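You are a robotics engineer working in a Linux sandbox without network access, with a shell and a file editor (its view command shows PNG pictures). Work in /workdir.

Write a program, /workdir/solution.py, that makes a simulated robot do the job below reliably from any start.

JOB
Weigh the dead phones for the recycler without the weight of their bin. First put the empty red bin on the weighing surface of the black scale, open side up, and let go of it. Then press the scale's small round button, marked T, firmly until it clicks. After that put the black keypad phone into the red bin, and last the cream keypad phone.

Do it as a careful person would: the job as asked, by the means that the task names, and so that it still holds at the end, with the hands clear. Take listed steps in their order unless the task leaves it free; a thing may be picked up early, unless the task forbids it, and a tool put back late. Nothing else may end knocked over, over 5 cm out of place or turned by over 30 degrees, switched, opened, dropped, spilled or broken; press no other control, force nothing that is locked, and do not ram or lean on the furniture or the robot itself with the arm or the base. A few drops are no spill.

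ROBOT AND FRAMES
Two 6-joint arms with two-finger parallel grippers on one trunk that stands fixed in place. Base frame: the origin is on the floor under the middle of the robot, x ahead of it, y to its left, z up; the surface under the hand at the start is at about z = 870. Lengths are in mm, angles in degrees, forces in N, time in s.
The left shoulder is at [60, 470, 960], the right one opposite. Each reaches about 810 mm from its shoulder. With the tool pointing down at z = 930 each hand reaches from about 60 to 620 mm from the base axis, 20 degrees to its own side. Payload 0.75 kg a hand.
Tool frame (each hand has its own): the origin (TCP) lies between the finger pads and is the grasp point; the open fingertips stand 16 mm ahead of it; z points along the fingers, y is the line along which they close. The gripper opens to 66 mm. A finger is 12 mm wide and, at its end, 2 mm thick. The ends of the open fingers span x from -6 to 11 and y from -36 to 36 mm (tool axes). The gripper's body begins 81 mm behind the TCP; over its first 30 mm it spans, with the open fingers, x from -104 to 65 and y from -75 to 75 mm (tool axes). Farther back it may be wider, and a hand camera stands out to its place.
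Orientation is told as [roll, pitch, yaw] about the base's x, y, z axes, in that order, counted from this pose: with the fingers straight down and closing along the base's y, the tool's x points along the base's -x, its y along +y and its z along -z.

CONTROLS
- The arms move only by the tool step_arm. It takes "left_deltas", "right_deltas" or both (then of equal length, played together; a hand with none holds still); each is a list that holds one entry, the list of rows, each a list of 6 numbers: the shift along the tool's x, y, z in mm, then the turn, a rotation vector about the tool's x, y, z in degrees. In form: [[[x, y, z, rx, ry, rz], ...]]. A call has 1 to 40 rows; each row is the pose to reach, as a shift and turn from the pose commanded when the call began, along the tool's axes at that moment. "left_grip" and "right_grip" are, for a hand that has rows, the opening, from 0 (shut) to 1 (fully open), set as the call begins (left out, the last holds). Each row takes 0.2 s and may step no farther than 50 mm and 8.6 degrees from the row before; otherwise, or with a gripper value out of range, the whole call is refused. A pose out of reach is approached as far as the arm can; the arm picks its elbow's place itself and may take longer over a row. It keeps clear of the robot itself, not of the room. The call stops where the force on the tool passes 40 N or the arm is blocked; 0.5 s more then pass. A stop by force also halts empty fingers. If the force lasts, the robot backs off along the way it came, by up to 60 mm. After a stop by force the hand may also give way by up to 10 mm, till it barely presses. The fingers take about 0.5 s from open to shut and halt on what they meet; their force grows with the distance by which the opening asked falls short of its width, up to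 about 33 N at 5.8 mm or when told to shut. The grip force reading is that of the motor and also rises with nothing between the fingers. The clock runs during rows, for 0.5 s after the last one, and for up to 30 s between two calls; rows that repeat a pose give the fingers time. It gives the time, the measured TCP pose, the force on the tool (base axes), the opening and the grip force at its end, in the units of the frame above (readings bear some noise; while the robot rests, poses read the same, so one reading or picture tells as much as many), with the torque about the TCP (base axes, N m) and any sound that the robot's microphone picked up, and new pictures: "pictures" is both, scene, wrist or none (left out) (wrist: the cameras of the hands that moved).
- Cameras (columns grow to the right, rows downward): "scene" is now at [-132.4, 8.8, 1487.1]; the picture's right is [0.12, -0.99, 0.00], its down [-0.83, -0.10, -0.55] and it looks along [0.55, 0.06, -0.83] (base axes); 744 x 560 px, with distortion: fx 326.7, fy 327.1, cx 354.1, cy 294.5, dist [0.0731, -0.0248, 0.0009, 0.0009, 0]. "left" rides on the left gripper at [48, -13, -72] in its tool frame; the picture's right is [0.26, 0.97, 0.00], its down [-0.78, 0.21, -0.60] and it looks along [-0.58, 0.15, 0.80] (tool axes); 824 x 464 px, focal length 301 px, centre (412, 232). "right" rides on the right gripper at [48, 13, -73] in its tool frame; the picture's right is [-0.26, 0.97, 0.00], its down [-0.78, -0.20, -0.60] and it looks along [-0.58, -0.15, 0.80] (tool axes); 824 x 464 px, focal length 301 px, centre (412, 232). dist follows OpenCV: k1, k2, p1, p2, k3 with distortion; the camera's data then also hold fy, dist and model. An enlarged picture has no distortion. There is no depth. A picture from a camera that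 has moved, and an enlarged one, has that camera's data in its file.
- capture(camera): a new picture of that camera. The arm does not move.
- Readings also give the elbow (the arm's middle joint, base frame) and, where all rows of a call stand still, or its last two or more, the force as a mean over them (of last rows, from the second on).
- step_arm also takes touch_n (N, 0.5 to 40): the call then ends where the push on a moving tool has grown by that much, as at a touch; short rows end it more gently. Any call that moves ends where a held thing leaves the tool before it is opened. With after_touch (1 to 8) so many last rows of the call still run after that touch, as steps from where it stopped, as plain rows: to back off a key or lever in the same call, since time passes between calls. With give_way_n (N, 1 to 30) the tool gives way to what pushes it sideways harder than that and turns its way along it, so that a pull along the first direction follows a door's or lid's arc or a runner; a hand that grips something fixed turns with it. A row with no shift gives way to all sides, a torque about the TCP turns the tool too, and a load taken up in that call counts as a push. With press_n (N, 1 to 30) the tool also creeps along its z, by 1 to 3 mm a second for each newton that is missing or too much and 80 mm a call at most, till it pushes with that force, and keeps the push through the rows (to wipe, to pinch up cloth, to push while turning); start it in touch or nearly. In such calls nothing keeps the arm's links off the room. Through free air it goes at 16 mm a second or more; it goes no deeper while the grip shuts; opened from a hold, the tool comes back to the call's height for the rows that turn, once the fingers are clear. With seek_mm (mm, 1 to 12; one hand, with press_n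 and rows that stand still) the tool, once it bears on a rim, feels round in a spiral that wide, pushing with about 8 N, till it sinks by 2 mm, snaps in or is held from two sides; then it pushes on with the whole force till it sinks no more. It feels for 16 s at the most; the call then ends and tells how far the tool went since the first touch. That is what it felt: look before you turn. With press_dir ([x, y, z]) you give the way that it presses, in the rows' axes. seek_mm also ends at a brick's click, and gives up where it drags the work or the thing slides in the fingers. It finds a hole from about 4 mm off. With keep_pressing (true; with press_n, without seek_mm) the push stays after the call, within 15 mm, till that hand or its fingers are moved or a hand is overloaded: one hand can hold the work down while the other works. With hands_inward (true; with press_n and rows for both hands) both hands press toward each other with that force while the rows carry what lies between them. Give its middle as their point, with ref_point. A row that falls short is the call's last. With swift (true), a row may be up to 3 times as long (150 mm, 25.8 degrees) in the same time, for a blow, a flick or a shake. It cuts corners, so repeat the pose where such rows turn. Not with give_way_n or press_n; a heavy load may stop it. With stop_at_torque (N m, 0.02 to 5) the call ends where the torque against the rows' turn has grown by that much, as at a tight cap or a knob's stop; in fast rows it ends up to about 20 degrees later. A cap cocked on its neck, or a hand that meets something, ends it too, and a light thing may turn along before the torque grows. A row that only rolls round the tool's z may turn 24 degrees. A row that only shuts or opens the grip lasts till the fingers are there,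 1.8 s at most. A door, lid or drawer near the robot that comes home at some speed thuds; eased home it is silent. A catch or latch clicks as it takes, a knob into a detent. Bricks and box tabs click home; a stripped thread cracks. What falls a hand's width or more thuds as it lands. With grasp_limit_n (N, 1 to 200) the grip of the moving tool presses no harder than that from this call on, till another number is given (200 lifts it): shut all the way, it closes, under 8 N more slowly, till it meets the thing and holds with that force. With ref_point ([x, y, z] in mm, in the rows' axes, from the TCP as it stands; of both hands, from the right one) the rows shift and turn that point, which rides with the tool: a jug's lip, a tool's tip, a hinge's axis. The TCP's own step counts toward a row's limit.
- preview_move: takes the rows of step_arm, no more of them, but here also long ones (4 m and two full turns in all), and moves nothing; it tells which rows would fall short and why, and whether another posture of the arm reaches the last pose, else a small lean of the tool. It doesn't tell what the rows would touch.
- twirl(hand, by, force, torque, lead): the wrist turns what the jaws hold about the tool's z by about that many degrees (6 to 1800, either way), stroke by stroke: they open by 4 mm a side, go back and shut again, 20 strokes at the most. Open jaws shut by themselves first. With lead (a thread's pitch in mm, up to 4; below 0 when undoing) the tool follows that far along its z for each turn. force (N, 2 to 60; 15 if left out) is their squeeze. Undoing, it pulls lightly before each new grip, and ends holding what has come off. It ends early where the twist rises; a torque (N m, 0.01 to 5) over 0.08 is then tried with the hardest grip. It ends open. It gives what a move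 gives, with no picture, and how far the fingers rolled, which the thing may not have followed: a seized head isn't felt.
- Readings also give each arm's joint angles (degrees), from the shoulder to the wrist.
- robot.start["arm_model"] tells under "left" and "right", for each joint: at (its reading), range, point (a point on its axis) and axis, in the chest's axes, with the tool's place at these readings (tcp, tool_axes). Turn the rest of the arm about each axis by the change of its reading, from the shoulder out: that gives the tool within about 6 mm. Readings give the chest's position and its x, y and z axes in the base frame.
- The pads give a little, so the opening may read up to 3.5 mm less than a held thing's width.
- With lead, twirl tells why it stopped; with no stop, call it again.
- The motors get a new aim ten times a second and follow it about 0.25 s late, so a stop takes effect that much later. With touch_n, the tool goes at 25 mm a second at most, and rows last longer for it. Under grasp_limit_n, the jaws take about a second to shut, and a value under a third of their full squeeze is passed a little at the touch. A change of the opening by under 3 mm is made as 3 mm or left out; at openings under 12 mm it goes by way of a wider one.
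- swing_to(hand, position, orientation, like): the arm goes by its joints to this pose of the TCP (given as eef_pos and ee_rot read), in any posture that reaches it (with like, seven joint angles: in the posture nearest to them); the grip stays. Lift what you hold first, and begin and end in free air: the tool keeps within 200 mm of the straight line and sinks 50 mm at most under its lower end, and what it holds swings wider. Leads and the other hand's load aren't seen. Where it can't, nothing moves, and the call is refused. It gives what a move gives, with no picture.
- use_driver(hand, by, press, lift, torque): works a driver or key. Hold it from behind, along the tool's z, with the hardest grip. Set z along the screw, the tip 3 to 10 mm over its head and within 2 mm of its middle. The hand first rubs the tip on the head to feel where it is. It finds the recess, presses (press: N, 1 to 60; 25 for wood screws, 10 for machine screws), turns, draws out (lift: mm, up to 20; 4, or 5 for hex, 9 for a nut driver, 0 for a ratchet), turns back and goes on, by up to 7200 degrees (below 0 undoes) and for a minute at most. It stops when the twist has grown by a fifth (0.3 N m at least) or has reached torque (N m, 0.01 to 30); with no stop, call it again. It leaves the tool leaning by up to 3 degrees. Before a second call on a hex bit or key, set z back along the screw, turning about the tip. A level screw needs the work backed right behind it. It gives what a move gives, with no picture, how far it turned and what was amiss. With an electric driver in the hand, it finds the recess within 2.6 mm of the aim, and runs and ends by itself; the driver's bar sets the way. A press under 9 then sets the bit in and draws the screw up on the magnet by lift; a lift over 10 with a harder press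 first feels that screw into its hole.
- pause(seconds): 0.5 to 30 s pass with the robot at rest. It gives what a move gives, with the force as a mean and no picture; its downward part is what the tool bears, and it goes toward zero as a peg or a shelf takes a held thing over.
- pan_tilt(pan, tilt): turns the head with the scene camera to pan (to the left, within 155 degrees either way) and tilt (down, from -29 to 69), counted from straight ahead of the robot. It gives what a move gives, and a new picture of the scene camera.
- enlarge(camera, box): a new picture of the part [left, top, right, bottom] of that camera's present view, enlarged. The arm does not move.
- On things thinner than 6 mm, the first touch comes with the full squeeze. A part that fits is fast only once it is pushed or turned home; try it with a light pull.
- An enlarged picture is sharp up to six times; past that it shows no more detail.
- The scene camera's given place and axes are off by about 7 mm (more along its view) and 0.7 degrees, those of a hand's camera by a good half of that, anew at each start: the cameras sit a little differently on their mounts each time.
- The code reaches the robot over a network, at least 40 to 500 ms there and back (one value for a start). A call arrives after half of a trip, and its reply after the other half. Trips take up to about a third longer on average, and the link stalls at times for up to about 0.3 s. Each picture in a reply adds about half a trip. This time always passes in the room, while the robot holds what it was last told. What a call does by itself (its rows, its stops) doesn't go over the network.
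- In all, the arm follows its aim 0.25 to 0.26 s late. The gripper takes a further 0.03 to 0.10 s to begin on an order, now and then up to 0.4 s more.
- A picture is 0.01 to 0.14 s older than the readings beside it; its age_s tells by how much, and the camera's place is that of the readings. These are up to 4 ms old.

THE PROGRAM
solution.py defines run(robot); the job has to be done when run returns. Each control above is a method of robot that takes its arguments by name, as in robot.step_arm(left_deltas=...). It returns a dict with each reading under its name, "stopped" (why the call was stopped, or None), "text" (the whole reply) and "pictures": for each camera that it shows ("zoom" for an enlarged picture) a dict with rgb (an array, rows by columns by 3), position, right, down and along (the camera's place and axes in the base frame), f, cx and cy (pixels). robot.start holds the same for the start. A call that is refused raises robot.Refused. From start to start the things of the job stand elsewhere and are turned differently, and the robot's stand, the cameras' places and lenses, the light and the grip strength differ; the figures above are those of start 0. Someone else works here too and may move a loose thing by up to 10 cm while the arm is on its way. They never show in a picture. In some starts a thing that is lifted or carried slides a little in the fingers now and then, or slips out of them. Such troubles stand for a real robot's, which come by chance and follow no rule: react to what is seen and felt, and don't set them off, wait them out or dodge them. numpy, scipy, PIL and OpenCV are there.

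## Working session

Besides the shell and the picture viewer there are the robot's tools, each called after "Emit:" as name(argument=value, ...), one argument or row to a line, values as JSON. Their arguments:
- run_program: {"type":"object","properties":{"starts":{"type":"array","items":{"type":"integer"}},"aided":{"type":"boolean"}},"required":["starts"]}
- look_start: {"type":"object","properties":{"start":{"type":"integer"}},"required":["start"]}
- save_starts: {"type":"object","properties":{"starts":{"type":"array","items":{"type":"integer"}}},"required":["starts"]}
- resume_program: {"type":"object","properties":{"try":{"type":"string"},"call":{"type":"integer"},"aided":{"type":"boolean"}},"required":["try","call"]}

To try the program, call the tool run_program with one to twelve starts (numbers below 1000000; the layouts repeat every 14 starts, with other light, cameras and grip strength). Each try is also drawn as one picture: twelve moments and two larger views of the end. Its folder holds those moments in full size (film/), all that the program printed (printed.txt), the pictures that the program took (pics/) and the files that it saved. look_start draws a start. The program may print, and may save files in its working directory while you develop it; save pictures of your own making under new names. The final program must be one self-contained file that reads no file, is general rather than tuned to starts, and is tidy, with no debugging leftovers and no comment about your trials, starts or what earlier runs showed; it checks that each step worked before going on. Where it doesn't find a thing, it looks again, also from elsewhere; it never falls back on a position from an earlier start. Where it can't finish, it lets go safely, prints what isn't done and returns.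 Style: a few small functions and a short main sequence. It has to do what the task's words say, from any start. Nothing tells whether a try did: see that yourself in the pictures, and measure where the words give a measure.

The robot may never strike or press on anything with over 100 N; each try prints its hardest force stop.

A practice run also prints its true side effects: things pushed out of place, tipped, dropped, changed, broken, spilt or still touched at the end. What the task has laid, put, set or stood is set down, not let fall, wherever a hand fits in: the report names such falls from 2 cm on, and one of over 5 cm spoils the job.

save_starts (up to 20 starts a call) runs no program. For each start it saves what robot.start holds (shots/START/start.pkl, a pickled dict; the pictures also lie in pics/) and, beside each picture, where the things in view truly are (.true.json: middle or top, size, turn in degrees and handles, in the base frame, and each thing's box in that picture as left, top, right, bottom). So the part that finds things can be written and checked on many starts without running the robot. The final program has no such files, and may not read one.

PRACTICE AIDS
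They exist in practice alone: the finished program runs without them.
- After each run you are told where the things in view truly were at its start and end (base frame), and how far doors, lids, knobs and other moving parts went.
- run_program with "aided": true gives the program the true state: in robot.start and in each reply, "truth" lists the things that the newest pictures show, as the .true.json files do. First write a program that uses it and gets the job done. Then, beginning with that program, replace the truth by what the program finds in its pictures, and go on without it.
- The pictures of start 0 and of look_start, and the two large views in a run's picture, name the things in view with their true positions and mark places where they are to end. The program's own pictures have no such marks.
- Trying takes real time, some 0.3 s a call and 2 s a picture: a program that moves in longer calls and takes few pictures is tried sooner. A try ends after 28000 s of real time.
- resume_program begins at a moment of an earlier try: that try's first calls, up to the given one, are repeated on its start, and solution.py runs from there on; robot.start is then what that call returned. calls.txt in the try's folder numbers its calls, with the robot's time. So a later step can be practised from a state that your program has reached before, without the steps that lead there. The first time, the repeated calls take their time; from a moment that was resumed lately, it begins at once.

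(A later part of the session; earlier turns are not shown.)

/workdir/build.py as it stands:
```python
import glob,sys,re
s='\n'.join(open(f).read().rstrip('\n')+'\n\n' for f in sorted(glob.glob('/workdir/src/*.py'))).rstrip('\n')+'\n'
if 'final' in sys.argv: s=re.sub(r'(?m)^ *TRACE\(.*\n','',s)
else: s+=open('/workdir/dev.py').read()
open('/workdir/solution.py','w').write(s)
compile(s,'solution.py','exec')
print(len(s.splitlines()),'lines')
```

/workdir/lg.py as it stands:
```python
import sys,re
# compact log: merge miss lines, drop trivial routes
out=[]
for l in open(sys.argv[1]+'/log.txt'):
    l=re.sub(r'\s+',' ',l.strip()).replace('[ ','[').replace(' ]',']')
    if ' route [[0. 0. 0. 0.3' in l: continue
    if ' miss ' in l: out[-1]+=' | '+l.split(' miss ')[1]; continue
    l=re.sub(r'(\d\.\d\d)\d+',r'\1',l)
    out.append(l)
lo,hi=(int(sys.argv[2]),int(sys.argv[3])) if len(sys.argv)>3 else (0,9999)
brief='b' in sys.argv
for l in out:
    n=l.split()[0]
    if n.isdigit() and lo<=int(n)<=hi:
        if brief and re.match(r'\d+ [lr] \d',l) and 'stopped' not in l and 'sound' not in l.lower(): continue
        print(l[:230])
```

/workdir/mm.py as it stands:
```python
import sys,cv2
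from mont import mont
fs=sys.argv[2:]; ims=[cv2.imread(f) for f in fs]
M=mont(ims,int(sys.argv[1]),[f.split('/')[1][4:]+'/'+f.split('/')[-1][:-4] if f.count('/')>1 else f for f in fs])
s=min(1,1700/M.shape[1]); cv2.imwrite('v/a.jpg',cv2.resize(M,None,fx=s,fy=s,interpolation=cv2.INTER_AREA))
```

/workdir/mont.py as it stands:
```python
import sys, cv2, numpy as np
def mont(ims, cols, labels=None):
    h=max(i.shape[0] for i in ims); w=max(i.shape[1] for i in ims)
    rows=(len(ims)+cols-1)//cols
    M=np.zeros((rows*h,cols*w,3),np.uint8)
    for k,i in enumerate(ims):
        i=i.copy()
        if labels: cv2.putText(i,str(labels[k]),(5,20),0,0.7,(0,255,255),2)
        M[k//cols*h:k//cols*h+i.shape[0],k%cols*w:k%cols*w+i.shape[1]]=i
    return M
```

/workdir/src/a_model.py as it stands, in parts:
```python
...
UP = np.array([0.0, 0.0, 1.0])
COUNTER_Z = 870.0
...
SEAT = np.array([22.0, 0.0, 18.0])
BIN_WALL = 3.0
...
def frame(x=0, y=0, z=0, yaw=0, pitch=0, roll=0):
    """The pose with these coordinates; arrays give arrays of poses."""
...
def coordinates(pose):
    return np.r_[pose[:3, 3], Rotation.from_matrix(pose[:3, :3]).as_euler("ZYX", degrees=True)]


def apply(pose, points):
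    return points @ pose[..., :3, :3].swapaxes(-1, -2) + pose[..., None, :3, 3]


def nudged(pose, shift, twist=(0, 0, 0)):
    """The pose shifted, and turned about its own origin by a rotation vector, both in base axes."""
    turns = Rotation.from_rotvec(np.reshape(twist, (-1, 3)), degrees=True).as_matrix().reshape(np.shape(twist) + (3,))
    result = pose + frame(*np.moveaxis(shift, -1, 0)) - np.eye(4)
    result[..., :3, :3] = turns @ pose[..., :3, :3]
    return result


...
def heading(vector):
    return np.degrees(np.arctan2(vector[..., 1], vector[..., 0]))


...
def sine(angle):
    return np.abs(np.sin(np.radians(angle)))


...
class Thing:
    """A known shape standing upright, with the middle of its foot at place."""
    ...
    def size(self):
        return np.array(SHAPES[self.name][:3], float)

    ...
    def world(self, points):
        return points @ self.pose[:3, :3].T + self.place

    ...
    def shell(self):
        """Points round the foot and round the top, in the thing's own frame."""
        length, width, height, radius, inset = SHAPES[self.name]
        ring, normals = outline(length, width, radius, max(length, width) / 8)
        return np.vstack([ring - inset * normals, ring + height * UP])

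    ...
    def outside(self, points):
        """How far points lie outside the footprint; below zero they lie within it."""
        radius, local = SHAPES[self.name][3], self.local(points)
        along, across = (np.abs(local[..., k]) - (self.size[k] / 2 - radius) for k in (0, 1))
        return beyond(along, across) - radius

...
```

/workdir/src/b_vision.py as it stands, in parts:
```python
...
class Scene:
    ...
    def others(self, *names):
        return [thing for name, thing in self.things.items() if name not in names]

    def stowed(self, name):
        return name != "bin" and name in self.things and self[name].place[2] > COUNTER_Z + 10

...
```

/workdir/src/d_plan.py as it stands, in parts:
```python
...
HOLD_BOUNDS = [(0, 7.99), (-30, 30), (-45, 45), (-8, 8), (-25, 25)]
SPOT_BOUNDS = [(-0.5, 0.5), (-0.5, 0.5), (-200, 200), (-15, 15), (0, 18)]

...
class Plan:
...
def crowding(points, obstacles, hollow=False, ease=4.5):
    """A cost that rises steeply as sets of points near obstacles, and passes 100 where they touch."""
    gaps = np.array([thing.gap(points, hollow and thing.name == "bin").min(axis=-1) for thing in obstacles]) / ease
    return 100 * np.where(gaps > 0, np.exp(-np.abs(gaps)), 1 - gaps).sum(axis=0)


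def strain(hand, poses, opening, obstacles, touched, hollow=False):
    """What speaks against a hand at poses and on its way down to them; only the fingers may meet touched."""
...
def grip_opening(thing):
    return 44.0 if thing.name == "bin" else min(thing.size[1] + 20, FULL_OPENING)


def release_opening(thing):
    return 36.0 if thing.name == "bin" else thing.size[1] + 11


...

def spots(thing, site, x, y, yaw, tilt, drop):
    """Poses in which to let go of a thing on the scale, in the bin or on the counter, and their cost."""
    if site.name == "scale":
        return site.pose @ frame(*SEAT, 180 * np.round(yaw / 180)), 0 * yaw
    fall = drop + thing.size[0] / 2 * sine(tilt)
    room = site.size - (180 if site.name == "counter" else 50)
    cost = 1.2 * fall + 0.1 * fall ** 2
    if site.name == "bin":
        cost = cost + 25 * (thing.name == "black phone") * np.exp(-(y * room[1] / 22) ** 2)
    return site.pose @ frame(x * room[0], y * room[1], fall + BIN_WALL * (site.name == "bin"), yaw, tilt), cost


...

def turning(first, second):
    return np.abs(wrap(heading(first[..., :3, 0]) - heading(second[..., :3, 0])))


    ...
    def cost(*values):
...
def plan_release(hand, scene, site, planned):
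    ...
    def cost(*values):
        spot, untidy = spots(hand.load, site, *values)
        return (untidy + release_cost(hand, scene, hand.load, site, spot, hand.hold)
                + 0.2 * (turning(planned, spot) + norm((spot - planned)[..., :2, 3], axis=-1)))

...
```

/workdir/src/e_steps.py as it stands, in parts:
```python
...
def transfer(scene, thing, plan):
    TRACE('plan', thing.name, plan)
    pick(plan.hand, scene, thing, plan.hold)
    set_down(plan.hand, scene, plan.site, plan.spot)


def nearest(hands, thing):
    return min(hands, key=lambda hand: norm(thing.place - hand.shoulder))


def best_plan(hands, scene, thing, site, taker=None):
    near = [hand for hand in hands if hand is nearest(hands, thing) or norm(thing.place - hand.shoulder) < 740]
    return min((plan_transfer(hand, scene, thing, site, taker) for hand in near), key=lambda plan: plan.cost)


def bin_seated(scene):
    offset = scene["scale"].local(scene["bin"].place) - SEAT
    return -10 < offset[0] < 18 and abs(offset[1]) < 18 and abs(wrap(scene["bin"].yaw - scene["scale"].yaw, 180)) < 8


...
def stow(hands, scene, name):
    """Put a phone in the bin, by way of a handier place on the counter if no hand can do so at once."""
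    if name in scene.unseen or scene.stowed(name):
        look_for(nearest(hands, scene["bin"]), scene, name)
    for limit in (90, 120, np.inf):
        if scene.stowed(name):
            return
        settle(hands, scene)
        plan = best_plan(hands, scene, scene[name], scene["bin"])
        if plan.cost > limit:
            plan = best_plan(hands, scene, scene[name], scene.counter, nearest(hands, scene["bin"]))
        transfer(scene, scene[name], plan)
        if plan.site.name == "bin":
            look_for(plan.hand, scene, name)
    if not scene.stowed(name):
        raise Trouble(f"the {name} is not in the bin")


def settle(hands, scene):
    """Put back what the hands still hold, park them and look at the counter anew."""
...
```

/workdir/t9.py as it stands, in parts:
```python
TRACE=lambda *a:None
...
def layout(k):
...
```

```bash
cd /workdir; python - <<'EOF'
p='/workdir/src/d_plan.py'; s=open(p).read()
old=s[s.index('def spots('):s.index('def turning(')]
new='''def spots(scene, thing, site, x, y, yaw, tilt, drop):
    """Poses in which to let go of a thing on the scale, in the bin or on the counter, and their cost."""
    if site.name == "scale":
        return site.pose @ frame(*SEAT, 180 * np.round(yaw / 180)), 0 * yaw
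    fall = drop + thing.size[0] / 2 * sine(tilt)
    room = site.size - (180 if site.name == "counter" else 50)
    poses = site.pose @ frame(x * room[0], y * room[1], fall + BIN_WALL * (site.name == "bin"), yaw, tilt)
    for lower in scene.others(thing.name):
        if site.name == "bin" and scene.stowed(lower.name):
            poses = nudged(poses, lower.size[2] * UP)
            fall = fall + lower.size[2] * np.clip(lower.outside(poses[..., :3, 3]) / 20 + 0.7, 0, 1)
    return poses, 0.7 * fall + 0.04 * fall ** 2 + 4 * np.maximum(fall - 16, 0)


def pick_cost(hand, scene, thing, poses):
    return strain(hand, poses, grip_opening(thing), scene.others(thing.name), [thing, scene.counter])


def release_cost(hand, scene, thing, site, spot, hold):
    obstacles = [other for other in scene.others(thing.name)
                 if site.name == "counter" or not (other.name == "scale" or scene.stowed(other.name))]
    return (strain(hand, spot @ hold, release_opening(thing), obstacles, [scene.counter], site.name == "bin")
            + crowding(apply(spot, thing.shell()), obstacles, site.name == "bin", 3.5))


'''
s=s.replace(old,new).replace("spots(thing,","spots(scene, thing,").replace("spots(hand.load,","spots(scene, hand.load,")
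s=s.replace("(-15, 15), (0, 18)]","(-15, 15), (0, 24)]")
open(p,'w').write(s)
p='/workdir/src/e_steps.py'; s=open(p).read()
s=s.replace('''def bin_seated(''','''def plan_stowing(hands, scene, phone):
    """A plan that takes a phone to the bin, or to a place on the counter from where that is much easier."""
    direct = best_plan(hands, scene, phone, scene["bin"])
    if direct.cost < 75:
        return direct
    relay = best_plan(hands, scene, phone, scene.counter, nearest(hands, scene["bin"]))
    moved = replace(phone, place=np.r_[relay.spot[:2, 3], COUNTER_Z], yaw=heading(relay.spot[:, 0]))
    onward = best_plan(hands, scene, moved, scene["bin"])
    TRACE('relay', direct.cost, relay.cost, onward.cost)
    return relay if 20 + relay.cost / 2 + onward.cost < direct.cost else direct


def bin_seated(''')
old=s[s.index("    for limit in (90"):s.index("        transfer(scene, scene[name], plan)")]
new='''    for _ in range(3):
        if scene.stowed(name):
            return
        settle(hands, scene)
        plan = plan_stowing(hands, scene, scene[name])
'''
s=s.replace(old,new); open(p,'w').write(s)
EOF
cat > t10.py <<'EOF'
from t9 import *
import t1
def show(p):
    a=coordinates(p.hold); b=coordinates(inv(p.site.pose)@p.spot)
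    return f'{p.hand.name[0]} {p.cost:4.0f} hold{np.int32(np.round(a))} {p.site.name[:3]}{np.int32(np.round(b[:5]))}'
t1.TRACE=lambda k,*a: k=='relay' and print('     (direct, relay, onward)',np.int32(a))
if __name__=='__main__':
  for k in map(int,sys.argv[1:]):
    sc,H=layout(k); t0=time.time()
    sc.things['bin']=Thing('bin',sc['scale'].world(SEAT),sc['scale'].yaw); print(k)
    for n in ['black phone','cream phone']:
      for lim in range(3):
        p=plan_stowing(H,sc,sc[n])
        print('  ',n[:5],show(p),f'{time.time()-t0:.0f}s')
        c=coordinates(p.spot); sc.things[n]=Thing(n,np.r_[c[:2],891 if p.site.name=='bin' else 870],c[3])
        if p.site.name=='bin': break
EOF
cat > pl.sh <<'EOF'
export OMP_NUM_THREADS=1 OPENBLAS_NUM_THREADS=1; (python t10.py 0 1 2 3 4 5 6 > v/p1.txt & python t10.py 7 8 9 10 11 12 13 > v/p2.txt; wait); cat v/p1.txt v/p2.txt | sed 's/  */ /g'
EOF
sh pl.sh
```

```text
0
 (direct, relay, onward) [115 61 17]
 black r 62 hold[ 10 0 4 -20 44 0] cou[-200 153 1 -120 1] 13s
 black l 17 hold[ -2 0 2 180 10 0] bin[ 0 28 10 -86 1] 18s
 cream r 28 hold[ 3 0 3 0 -23 0] bin[10 4 25 62 -9] 23s
1
 (direct, relay, onward) [89 33 29]
 black r 34 hold[14 0 4 -4 41 0] cou[-199 165 1 -125 1] 14s
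 black l 30 hold[-6 0 3 -1 13 0] bin[ -1 2 12 168 0] 21s
 cream r 34 hold[ 6 0 3 0 -23 0] bin[ 14 0 28 58 -13] 24s
2
 black r 43 hold[ -5 0 4 180 3 5] bin[ 3 -25 12 90 0] 3s
 cream r 3 hold[ 0 0 2 -180 10 0] bin[ 1 -29 17 89 0] 5s
3
 (direct, relay, onward) [88 49 9]
 black r 49 hold[ -14 0 4 -178 31 0] cou[-199 158 14 57 -14] 9s
 black l 9 hold[ -2 0 2 -180 8 0] bin[-3 7 4 5 0] 12s
 cream l 2 hold[ 0 0 2 180 -10 0] bin[ 0 15 17 92 0] 16s
4
 (direct, relay, onward) [104 83 17]
 black r 83 hold[ 5 0 6 25 -44 5] cou[-200 148 1 24 -1] 12s
 black l 18 hold[ -6 0 2 -180 11 0] bin[-3 28 10 -2 2] 18s
 cream l 46 hold[ 9 0 5 180 -24 -6] bin[ 2 19 23 -179 -7] 23s
5
 (direct, relay, onward) [144 64 38]
 black r 64 hold[-7 0 2 0 -7 0] cou[-138 -183 1 99 0] 12s
 black l 38 hold[ -1 0 3 180 -26 0] bin[ -1 -6 13 88 -11] 17s
 cream l 2 hold[ 0 0 2 180 -2 0] bin[ -1 -2 17 159 0] 21s
6
 black r 20 hold[ 4 0 3 180 -20 0] bin[ 4 -10 11 -101 -5] 2s
 cream r 10 hold[ 1 0 3 180 -18 0] bin[ 3 1 17 -100 0] 5s
7
 (direct, relay, onward) [249 93 38]
 black r 94 hold[ -1 0 2 180 3 0] cou[-107 -189 1 139 -1] 16s
 black l 38 hold[ 0 0 3 -180 -27 0] bin[ 1 -9 13 91 -11] 23s
 cream l 20 hold[ 8 0 2 -1 11 0] bin[ 7 -20 19 -180 0] 28s
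8
 black r 38 hold[ 19 0 3 -177 -25 0] bin[ 3 14 11 -94 -8] 3s
 cream r 36 hold[-12 0 3 11 -19 0] bin[-2 18 17 87 0] 9s
9
 black r 21 hold[13 0 3 0 18 0] bin[ 0 0 10 -88 -7] 3s
 cream r 1 hold[ 0 0 2 0 -6 0] bin[ -2 -19 17 0 0] 5s
10
 black r 70 hold[ 8 0 6 -178 -37 6] bin[ 13 18 11 -124 -8] 4s
 cream r 23 hold[ -5 0 3 -180 -24 0] bin[ 11 -2 23 -121 6] 7s
11
 black r 51 hold[ 1 0 3 179 -23 0] bin[ 12 -6 18 -121 2] 4s
 cream r 22 hold[ -1 0 3 0 -23 0] bin[13 4 23 60 -7] 7s
12
 (direct, relay, onward) [82 14 79]
 black r 82 hold[ -20 0 4 -180 -23 3] bin[ 3 -9 19 -127 14] 9s
 cream r 41 hold[ -5 0 3 179 -24 0] bin[ 19 -4 29 -126 14] 11s
13
 (direct, relay, onward) [106 31 52]
 black r 32 hold[ -11 0 4 -180 38 0] cou[-200 146 5 51 -5] 12s
 black l 53 hold[ -8 0 3 179 -15 0] bin[ 9 14 18 125 13] 18s
 cream r 53 hold[ 4 0 3 -1 -27 0] bin[ 13 5 33 60 -14] 23s
```

```bash
cd /workdir; python build.py
```

```text
1124 lines
```

Emit:
run_program(
  starts=[0,4,7],
  aided=true,
)

```text
start 0: the program ran to its end; ended at 340 s after 128 calls; force stops 0; side effects: none; picture: runs/008_start0/film.png
truly, at the start (base frame, mm): scrap bin middle [340.0, 244.0, 915.0], turned -154.0 degrees; parts scale pan top [473.0, 34.0, 888.0], turned -83.0 degrees; parts scale tare button middle [376.0, -33.0, 889.0], slid to -0.0 (shut 0.0, open 2.0); black keypad phone middle [653.0, -164.0, 877.0], turned -173.0 degrees; cream keypad phone middle [446.0, -137.0, 876.0], turned 48.0 degrees; rubber stamp middle [322.0, -205.0, 909.0], turned 99.0 degrees; parts scale middle [455.0, 32.0, 879.0], turned -83.0 degrees; top left parts cabinet drawer middle [704.0, 238.0, 1104.0], slid to 0.0 (shut 0.0, open 125.0); top second parts cabinet drawer middle [716.0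, 142.0, 1104.0], slid to 0.0 (shut 0.0, open 125.0); middle left parts cabinet drawer middle [704.0, 238.0, 1007.0], slid to 0.0 (shut 0.0, open 125.0); middle second parts cabinet drawer middle [716.0, 142.0, 1007.0], slid to 0.0 (shut 0.0, open 125.0); top third parts cabinet drawer middle [727.0, 46.0, 1104.0], slid to 0.0 (shut 0.0, open 125.0)
truly, at the end (base frame, mm): scrap bin middle [484.0, 39.0, 933.0], turned -84.0 degrees; parts scale tare button middle [376.0, -33.0, 889.0], slid to -0.0 (shut 0.0, open 2.0); black keypad phone middle [480.0, 65.0, 899.0], turned -175.0 degrees; cream keypad phone middle [446.0, -137.0, 876.0], turned 48.0 degrees; parts scale middle [455.0, 32.0, 879.0], turned -83.0 degrees; top second parts cabinet drawer middle [716.0, 142.0, 1104.0], slid to 0.0 (shut 0.0, open 125.0); top third parts cabinet drawer middle [727.0, 46.0, 1104.0], slid to 0.0 (shut 0.0, open 125.0); middle second parts cabinet drawer middle [716.0, 142.0, 1007.0], slid to 0.0 (shut 0.0, open 125.0); middle third parts cabinet drawer middle [727.0, 46.0, 1007.0], slid to 0.0 (shut 0.0, open 125.0); top left parts cabinet drawer middle [704.0, 238.0, 1104.0], slid to 0.0 (shut 0.0, open 125.0); rubber stamp middle [322.0, -205.0, 909.0], turned 99.0 degrees; top right parts cabinet drawer middle [738.0, -51.0, 1104.0], slid to 0.0 (shut 0.0, open 125.0); middle left parts cabinet drawer middle [704.0, 238.0, 1007.0], slid to 0.0 (shut 0.0, open 125.0); middle right parts cabinet drawer middle [738.0, -51.0, 1007.0], slid to 0.0 (shut 0.0, open 125.0); bottom second parts cabinet drawer middle [716.0, 142.0, 910.0], slid to 0.0 (shut 0.0, open 125.0); bottom third parts cabinet drawer middle [727.0, 46.0, 910.0], slid to 0.0 (shut 0.0, open 125.0)
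truly, parts that move: parts scale tare button slides from 0 (shut) to 2 (open) mm: -0 at the start, -0 to 2 on the way, -0 at the end; top left parts cabinet drawer slides from 0 (shut) to 125 (open) mm: 0 at the start, 0 to 0 on the way, 0 at the end; top second parts cabinet drawer slides from 0 (shut) to 125 (open) mm: 0 at the start, 0 to 0 on the way, 0 at the end; middle left parts cabinet drawer slides from 0 (shut) to 125 (open) mm: 0 at the start, 0 to 0 on the way, 0 at the end; middle second parts cabinet drawer slides from 0 (shut) to 125 (open) mm: 0 at the start, 0 to 0 on the way, 0 at the end; top third parts cabinet drawer slides from 0 (shut) to 125 (open) mm: 0 at the start, 0 to 0 on the way, 0 at the end; bottom left parts cabinet drawer slides from 0 (shut) to 125 (open) mm: 0 at the start, 0 to 0 on the way, 0 at the end; top stock chest drawer slides from 0 (shut) to 445 (open) mm: 0 at the start, 0 to 0 on the way, 0 at the end
Setback: the right arm was stopped: stopped in row 7 (right hand): the held thing left the tool; the commanded pose is now the measured one
Setback: the black phone is not to be seen
Setback: the black phone is not to be seen
Setback: the black phone is not to be seen
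Setback: the black phone is not to be seen
Not done: put the black phone in the bin; put the cream phone in the bin; clear the hands

start 4: the program ran to its end; ended at 572 s after 204 calls; force stops 1, the hardest at 50 N; side effects: none; picture: runs/008_start4/film.png
truly, at the start (base frame, mm): scrap bin middle [502.0, 250.0, 915.0], turned -153.0 degrees; parts scale pan top [479.0, 38.0, 888.0], turned -89.0 degrees; parts scale tare button middle [375.0, -18.0, 889.0], slid to -0.0 (shut 0.0, open 2.0); black keypad phone middle [554.0, -133.0, 877.0], turned -108.0 degrees; cream keypad phone middle [346.0, -90.0, 876.0], turned 91.0 degrees; rubber stamp middle [303.0, -183.0, 909.0], turned 93.0 degrees; parts scale middle [461.0, 38.0, 879.0], turned -89.0 degrees; top left parts cabinet drawer middle [714.0, 187.0, 1104.0], slid to 0.0 (shut 0.0, open 125.0); top second parts cabinet drawer middle [715.0, 90.0, 1104.0], slid to 0.0 (shut 0.0, open 125.0); middle left parts cabinet drawer middle [714.0, 187.0, 1007.0], slid to 0.0 (shut 0.0, open 125.0); middle second parts cabinet drawer middle [715.0, 90.0, 1007.0], slid to 0.0 (shut 0.0, open 125.0)
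truly, at the end (base frame, mm): scrap bin middle [486.0, 42.0, 933.0], turned -89.0 degrees; parts scale tare button middle [375.0, -18.0, 889.0], slid to -0.0 (shut 0.0, open 2.0); black keypad phone middle [498.0, 51.0, 899.0], turned -136.0 degrees; cream keypad phone middle [502.0, 34.0, 912.0], turned 31.0 degrees; rubber stamp middle [303.0, -183.0, 909.0], turned 93.0 degrees
truly, parts that move: parts scale tare button slides from 0 (shut) to 2 (open) mm: -0 at the start, -0 to 2 on the way, -0 at the end; top left parts cabinet drawer slides from 0 (shut) to 125 (open) mm: 0 at the start, 0 to 0 on the way, 0 at the end; top second parts cabinet drawer slides from 0 (shut) to 125 (open) mm: 0 at the start, 0 to 0 on the way, 0 at the end; middle left parts cabinet drawer slides from 0 (shut) to 125 (open) mm: 0 at the start, 0 to 0 on the way, 0 at the end; middle second parts cabinet drawer slides from 0 (shut) to 125 (open) mm: 0 at the start, 0 to 0 on the way, 0 at the end; bottom left parts cabinet drawer slides from 0 (shut) to 125 (open) mm: 0 at the start, 0 to 0 on the way, 0 at the end; top third parts cabinet drawer slides from 0 (shut) to 125 (open) mm: 0 at the start, 0 to 0 on the way, 0 at the end; bottom second parts cabinet drawer slides from 0 (shut) to 125 (open) mm: 0 at the start, 0 to 0 on the way, 0 at the end
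Setback: the right arm was stopped: stopped in row 1 (right hand): the force on the tool passed its limit at 50 N (the readings are from after the stop); the commanded pose is now the measured one
Setback: the left arm was stopped: stopped in row 11 (left hand): the held thing left the tool; the commanded pose is now the measured one
Setback: the left arm was stopped: stopped in row 10 (left hand): the held thing left the tool; the commanded pose is now the measured one

start 7: the program ran to its end; ended at 330 s after 137 calls; force stops 0; side effects: none; picture: runs/008_start7/film.png
truly, at the start (base frame, mm): scrap bin middle [412.0, 328.0, 915.0], turned -169.0 degrees; parts scale pan top [474.0, 133.0, 888.0], turned -90.0 degrees; parts scale tare button middle [371.0, 77.0, 889.0], slid to -0.0 (shut 0.0, open 2.0); black keypad phone middle [531.0, -149.0, 877.0], turned -79.0 degrees; cream keypad phone middle [398.0, -9.0, 876.0], turned 104.0 degrees; parts scale middle [456.0, 133.0, 879.0], turned -90.0 degrees; rubber stamp middle [298.0, -89.0, 909.0], turned 92.0 degrees; top left parts cabinet drawer middle [710.0, 249.0, 1104.0], slid to 0.0 (shut 0.0, open 125.0); top second parts cabinet drawer middle [711.0, 152.0, 1104.0], slid to 0.0 (shut 0.0, open 125.0); middle left parts cabinet drawer middle [710.0, 249.0, 1007.0], slid to 0.0 (shut 0.0, open 125.0); middle second parts cabinet drawer middle [711.0, 152.0, 1007.0], slid to 0.0 (shut 0.0, open 125.0); top third parts cabinet drawer middle [712.0, 55.0, 1104.0], slid to 0.0 (shut 0.0, open 125.0); top stock chest drawer middle [466.0, 102.0, 744.0], slid to 0.0 (shut 0.0, open 445.0)
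truly, at the end (base frame, mm): scrap bin middle [482.0, 134.0, 933.0], turned -90.0 degrees; parts scale pan top [474.0, 133.0, 888.0], turned -90.0 degrees; parts scale tare button middle [371.0, 77.0, 889.0], slid to -0.0 (shut 0.0, open 2.0); black keypad phone middle [480.0, 124.0, 899.0], turned 1.0 degrees; cream keypad phone middle [480.0, 128.0, 912.0], turned 107.0 degrees; rubber stamp middle [298.0, -89.0, 909.0], turned 92.0 degrees; parts scale middle [456.0, 133.0, 879.0], turned -90.0 degrees
truly, parts that move: parts scale tare button slides from 0 (shut) to 2 (open) mm: -0 at the start, -0 to 2 on the way, -0 at the end; top left parts cabinet drawer slides from 0 (shut) to 125 (open) mm: 0 at the start, 0 to 0 on the way, 0 at the end; top second parts cabinet drawer slides from 0 (shut) to 125 (open) mm: 0 at the start, 0 to 0 on the way, 0 at the end; middle left parts cabinet drawer slides from 0 (shut) to 125 (open) mm: 0 at the start, 0 to 0 on the way, 0 at the end; middle second parts cabinet drawer slides from 0 (shut) to 125 (open) mm: 0 at the start, 0 to 0 on the way, 0 at the end; top third parts cabinet drawer slides from 0 (shut) to 125 (open) mm: 0 at the start, 0 to 0 on the way, 0 at the end; top stock chest drawer slides from 0 (shut) to 445 (open) mm: 0 at the start, 0 to 0 on the way, 0 at the end; bottom left parts cabinet drawer slides from 0 (shut) to 125 (open) mm: 0 at the start, 0 to 0 on the way, 0 at the end
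Setback: the cream phone is not where it was expected
```

```bash
cd /workdir; python lg.py runs/008_start0 50 130 | cut -c1-190
```

```text
50 confirm black phone [-0.1 -0. 0.] 0.63
50 sight right black phone moved [-1.9 -2.9 1.1 -0.1 0.5 -0.9] score 0.67 fit 0.95 prior [-0.3 -1.2 1.5] [1.6 -1.4 -2.2]
51 r 8 t 116.7 [646.6, -187.4, 1008.5] F [-6.1, -2.1, 3.1] o 65.4 | [-1.8 1.2 -3.] [0.1 0.6 0.1]
52 r 11 t 119.5 [651.2, -185.1, 913.0] F [-5.4, -1.7, 3.4] o 65.4 | [0.2 3.3 -1.3] [-0.1 0.1 0.3]
53 sight right black phone moved [3. 1.9 -3.3 0.2 -0.7 -0.3] score 0.55 fit 0.84 prior [-1. -0.6 0.4] [2. -0.4 -2.1]
54 r 3 t 121.1 [646.3, -185.6, 893.2] F [11.7, 2.9, 2.7] o 65.4 | [-2.5 0.6 -7.6] [-0. 0.4 -0.1]
55 r 4 t 122.5 [647.3, -186.0, 884.7] F [-22.5, -6.0, 3.5] o 65.4 | [-1.6 0.2 5.6] [0.1 0.4 0.2]
56 r 3 t 123.9 [642.7, -181.4, 884.6] F [-12.8, -4.9, 8.4] o 51.0
57 r 5 t 125.5 [636.8, -179.6, 894.1] F [-9.4, -1.7, -6.7] o 47.4 | [-6.5 1.8 -8.7] [-0.7 1. 1.7]
58 load right black phone moved [3.1 2.8 1.5 -14.3 1.7 0.4] score 0.49 fit 0.47 prior [1.3 -2.9 3.8] [1.3 -0.1 -2.3]
59 r 18 t 128.2 [640.3, -181.4, 922.3] F [-14.9, -4.1, -2.8] o 0.0 stopped in row 7 (right hand): the held thing left the tool; the commanded pose is now the measured one
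60 r 14 t 131.6 [640.0, -183.2, 1014.9] F [17.3, 3.6, -1.0] o 0.0 | [2.1 -1.8 6.8] [0. -0.6 -1.1]
61 r 32 t 138.7 [255.9, -439.1, 1083.1] F [8.6, 3.2, 6.6] o 0.0 | [-1.6 -2.4 5.7] [0.3 -2.5 -0.9]
63 SURVEY {'bin': (487, 38, 888, -174), 'scale': (458, 31, 870, 6), 'cabin': (728, 93, 870, 6), 'stamp': (328, -208, 870, 18), 'black': (634, -149, 870, 85), 'cream': (447, -139, 870, 138)}
63 relay 100.88 37.43 19.38
63 PLAN black phone right 37 hold [-6.7 0. 4.3 175.8 44.8 0.1] counter [-198.8 133.5 0.2 41. -0. 0.]
64 r 3 t 155.7 [255.9, -439.2, 1083.1] F [-1.1, -0.5, -0.1] o 66.0
65 r 30 t 162.4 [617.0, -237.0, 1010.3] F [-10.9, -3.8, 0.5] o 66.0 | [-0.7 2.2 1.] [-0.1 -0.3 0.3]
68 confirm black phone [-0. 0. 0.] 0.61
68 sight right black phone moved [-3. -2.3 0.6 -0.3 -0.2 -0.2] score 0.70 fit 0.75 prior [1.3 -2.9 3.8] [1.3 -0.1 -2.3]
69 r 8 t 166.4 [629.4, -168.7, 1008.1] F [-15.4, -5.5, -0.8] o 66.0 | [0.6 2.1 -0.4] [-0.1 0.2 0.1]
70 r 11 t 169.2 [630.4, -170.8, 910.0] F [-20.9, -5.5, 0.4] o 66.0 | [-1. -0.4 -1.1] [-0.3 -0.1 0.5]
71 sight right black phone moved [3.3 2.2 -0.5 0.2 -0.4 -0.4] score 0.65 fit 0.97 prior [0.3 0.5 3.4] [1.1 0.1 -2.]
72 r 3 t 170.8 [630.5, -166.8, 900.1] F [5.6, 1.2, 4.4] o 66.0 | [1.4 0.5 -0.2] [0.2 -0. -0.3]
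73 r 5 t 172.5 [628.0, -167.1, 879.7] F [8.4, 0.5, 8.1] o 65.7 | [-1.1 0.3 1.1] [0.3 0.1 -0.3]
74 r 3 t 173.9 [628.9, -168.5, 879.6] F [-22.5, -6.5, 2.1] o 47.1
75 r 5 t 175.5 [626.1, -169.5, 883.6] F [4.7, 1.8, -7.1] o 47.1 | [-3.1 -1.1 -14.2] [-0.5 1.2 0.5]
76 load right black phone moved [0. 0.7 0.2 0.3 0.2 -0.4] score 0.54 fit 0.99 prior [2.5 -2.7 4.] [0.7 0.6 -2.2]
77 r 19 t 180.2 [621.6, -171.0, 1002.3] F [13.1, 4.0, -4.8] o 47.1 | [-2. -1.2 -5.7] [-0. 1. -0.4]
77 release [-0.5 0.3 40.6 -0.1 0.] 0.85
77 route [[-11.9 -82.6 74.4 0.9 -28.9 8. 11.6 0.9]] 83.63 [83.6 0.]
78 r 40 t 191.0 [548.1, -116.1, 1050.1] F [-7.8, -7.8, -6.5] o 47.1
79 r 40 t 199.6 [367.0, 81.8, 1018.2] F [8.4, 27.0, 1.3] o 47.1
80 r 31 t 206.4 [307.9, 168.9, 1011.6] F [-5.8, -22.1, -3.8] o 47.1 | [-0.9 1.8 4.1] [0.1 -1. -0.2]
81 load right black phone moved [-0. -0.2 0.3 -0.2 0.6 0.1] score 0.50 fit 0.93 prior [2.5 -2.7 4.] [0.7 0.6 -2.2]
82 r 3 t 207.9 [307.8, 166.5, 993.5] F [-1.4, -0.3, 3.1] o 47.1 | [-0.8 -1. 0.5] [-0.3 -0.2 -0.]
83 r 21 t 212.8 [310.8, 168.5, 883.4] F [-3.1, -13.9, 6.9] o 47.1 | [2.4 0.3 6.9] [0.3 -0.9 0.]
84 r 3 t 214.9 [309.6, 169.4, 883.5] F [-1.7, -6.0, -1.5] o 57.9
85 r 19 t 219.3 [310.3, 168.4, 1000.5] F [0.4, 1.5, -7.9] o 57.9 | [0.4 -0.1 -7.2] [-0.8 0.2 0.2]
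86 r 40 t 228.0 [269.3, -273.3, 1066.8] F [7.7, 9.2, 5.9] o 57.9
87 r 20 t 232.6 [252.4, -434.8, 1084.0] F [7.2, 1.6, 7.2] o 57.9 | [-3.7 2.7 6.8] [1.8 -2.9 0.1]
89 SURVEY {'bin': (487, 38, 888, -174), 'scale': (458, 31, 870, 6), 'cabin': (729, 93, 870, 6), 'stamp': (328, -208, 870, 18), 'black': (329, 183, 870, 48), 'cream': (447, -139, 870, 138)}
89 PLAN black phone left 19 hold [7.3 0. 2.1 0.6 7.6 -0.1] bin [0.6 -26.8 9. -89.6 0.1 0.]
90 l 3 t 242.7 [253.1, 440.7, 1080.7] F [0.1, 1.1, -2.5] o 66.0
91 l 16 t 246.5 [330.5, 180.3, 1033.7] F [-10.0, 10.8, -4.8] o 66.0 | [0.4 -3.3 -1.] [0.1 -0.4 -0.1]
94 confirm black phone [0.1 0. 0.] 0.75
94 sight left black phone moved [-3.5 -4.6 0.8 0.5 0.1 -0.7] score 0.63 fit 1.00 prior [0.3 1.4 1.5] [-0.4 3.3 3.8]
95 l 3 t 249.7 [336.3, 185.0, 1021.5] F [1.4, -2.0, 6.4] o 66.0 | [-1.3 -2.4 1.7] [-0. 0.1 -0.2]
96 l 12 t 252.7 [338.7, 188.2, 919.3] F [2.4, -3.4, 6.5] o 66.0 | [1.1 0.7 -1.5] [-0.2 0.2 0.2]
97 sight left black phone moved [-1.2 1.6 -1.2 -0.9 -0.3 0.1] score 0.55 fit 1.00 prior [0.4 5.8 0.7] [0.2 3.7 3.3]
98 l 3 t 254.2 [336.2, 188.3, 909.1] F [3.0, -0.9, 6.2] o 66.0 | [0.6 1.2 -0.7] [0.3 -0.2 -0.1]
99 l 5 t 255.9 [335.4, 187.1, 886.0] F [2.4, -2.8, 6.9] o 66.0 | [-0.3 -0. 0.2] [0.2 -0.1 -0.]
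100 l 3 t 257.3 [335.2, 186.8, 885.9] F [2.0, -2.1, 6.5] o 46.2
101 l 5 t 258.9 [334.5, 187.5, 899.2] F [-0.9, 1.4, -10.2] o 46.2 | [-0.9 0.9 -4.7] [0.6 0.8 0.1]
102 load left black phone moved [-1.4 0.3 0.5 -0.4 0.1 -0.2] score 0.55 fit 1.00 prior [2.3 5.9 1.8] [-0.1 3.9 4.2]
103 l 19 t 263.7 [333.4, 187.8, 1019.1] F [-0.5, -0.3, -10.5] o 46.2 | [-1.1 0.3 0.4] [-0.1 -0.1 -0.2]
104 l 17 t 267.7 [484.3, 24.8, 1075.7] F [-16.9, 17.7, -9.0] o 46.2 | [2.9 -0.1 0.7] [0. -0.1 0.3]
105 load left black phone moved [-0.1 0. 0. -0. -0.1 0.4] score 0.40 fit 0.90 prior [2.3 5.9 1.8] [-0.1 3.9 4.2]
105 sight left bin moved [1.9 -2.8 4.9 2.8 0.6 -0.7] score 0.70 fit 0.96 prior [2.3 5.9 1.8] [-0.1 3.9 4.2]
105 release [0. -0.2 -89.5 -1.5 5.6] 11.55
106 l 7 t 270.7 [471.9, 73.7, 1023.1] F [-19.3, 17.7, -9.8] o 46.2 | [-1.8 -1.4 1.1] [0.2 0.1 0.1]
107 load left black phone moved [0.8 -0.4 -3.2 0.6 -4. -0.] score 0.40 fit 0.79 prior [5. 5.2 -2.9] [-0.7 4.4 1.4]
107 sight left bin moved [-0.4 2.7 -0.8 -1.2 0.2 -0.1] score 0.56 fit 1.00 prior [5. 5.2 -2.9] [-0.7 4.4 1.4]
108 l 3 t 272.5 [475.4, 72.0, 1007.6] F [1.6, -3.5, 5.9] o 46.2 | [0.2 -0.2 1.4] [-0.1 -0.3 0.2]
109 l 17 t 276.5 [476.0, 71.2, 913.9] F [-16.1, 16.5, -3.6] o 46.2 | [-0.6 0.2 -3.7] [-0.1 0.3 -0.6]
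110 l 3 t 277.9 [476.1, 71.4, 913.5] F [-16.1, 15.0, -3.9] o 58.2
111 l 17 t 281.9 [475.3, 72.5, 1014.0] F [9.2, -8.7, -0.6] o 58.2 | [0.4 -0.4 -7.1] [0.2 1. -0.]
112 l 39 t 290.4 [456.9, 55.9, 1131.3] F [17.3, -20.6, 11.9] o 58.2 | [-0.3 1.2 0.5] [-0. -0.4 -0.2]
113 sight left bin moved [-1.6 -1.3 0.9 0.2 0.5 0.1] score 0.92 fit 0.98 prior [4.1 7.8 -2.1] [-0.9 4.6 2.6]
113 in bin black phone 26 1240 26
114 l 24 t 298.4 [250.4, 433.2, 1083.8] F [9.4, -3.0, 6.0] o 58.2 | [-2.8 -0.4 -0.4] [-0.7 -1.2 -0.3]
116 SURVEY {'bin': (487, 38, 888, -174), 'scale': (458, 31, 870, 6), 'cabin': (729, 93, 870, 6), 'stamp': (328, -208, 870, 18), 'black': (483, 64, 891, 96), 'cream': (447, -139, 870, 138)}
117 l 24 t 306.6 [456.9, 56.0, 1129.5] F [-17.0, 18.1, -13.2] o 58.2 | [-0.1 -0.1 -2.1] [0.6 0.7 0.1]
118 sight left bin moved [1. -1. 0.6 -0.1 -0.1 0.1] score 0.92 fit 1.00 prior [4.5 6.2 -2.8] [-0.8 5.1 2.3]
118 in bin black phone 22 1504 22
119 l 24 t 314.8 [251.6, 434.7, 1081.6] F [9.3, -3.3, 6.1] o 58.2 | [-0.9 -0.2 -3.1] [-0.2 -0.8 -0.1]
121 SURVEY {'bin': (487, 38, 888, -174), 'scale': (458, 31, 870, 6), 'cabin': (729, 92, 870, 6), 'stamp': (328, -208, 870, 18), 'black': (483, 64, 891, 96), 'cream': (447, -139, 870, 138)}
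122 l 24 t 322.9 [455.7, 58.5, 1130.0] F [-16.2, 17.5, -14.4] o 58.2 | [-0.4 1.1 -2.2] [0.6 0.5 0.4]
123 sight left bin moved [0.3 -0.1 0.4 -0.1 -0.1 0.] score 0.91 fit 0.98 prior [5.4 4.8 -3.3] [-0.7 5. 2.4]
123 in bin black phone 29 1591 29
124 l 24 t 331.4 [253.4, 434.9, 1083.7] F [8.2, -3.6, 4.2] o 58.2 | [0.7 -0.3 -1.4] [-0.7 -0.6 -0.6]
126 SURVEY {'bin': (487, 38, 888, -174), 'scale': (458, 31, 870, 6), 'cabin': (729, 93, 870, 6), 'stamp': (328, -208, 870, 18), 'black': (483, 64, 891, 96), 'cream': (447, -139, 870, 138)}
127 l 24 t 339.7 [454.2, 55.0, 1130.2] F [-15.6, 18.4, -14.8] o 58.2 | [-2.1 -2.6 -2.4] [0.8 0.5 0.1]
128 sight left bin moved [-0. 0.7 -0.7 -0. -0. 0.1] score 0.91 fit 1.00 prior [5.2 4.6 -3.8] [-0.6 4.9 2.5]
128 in bin black phone 26 1587 26
```

```bash
cd /workdir; R=runs/008_start0; python mm.py 2 $R/o053* $R/o058* $R/o071* $R/o076* $R/o113* $R/o107_l*
```

```text
(no output)
```

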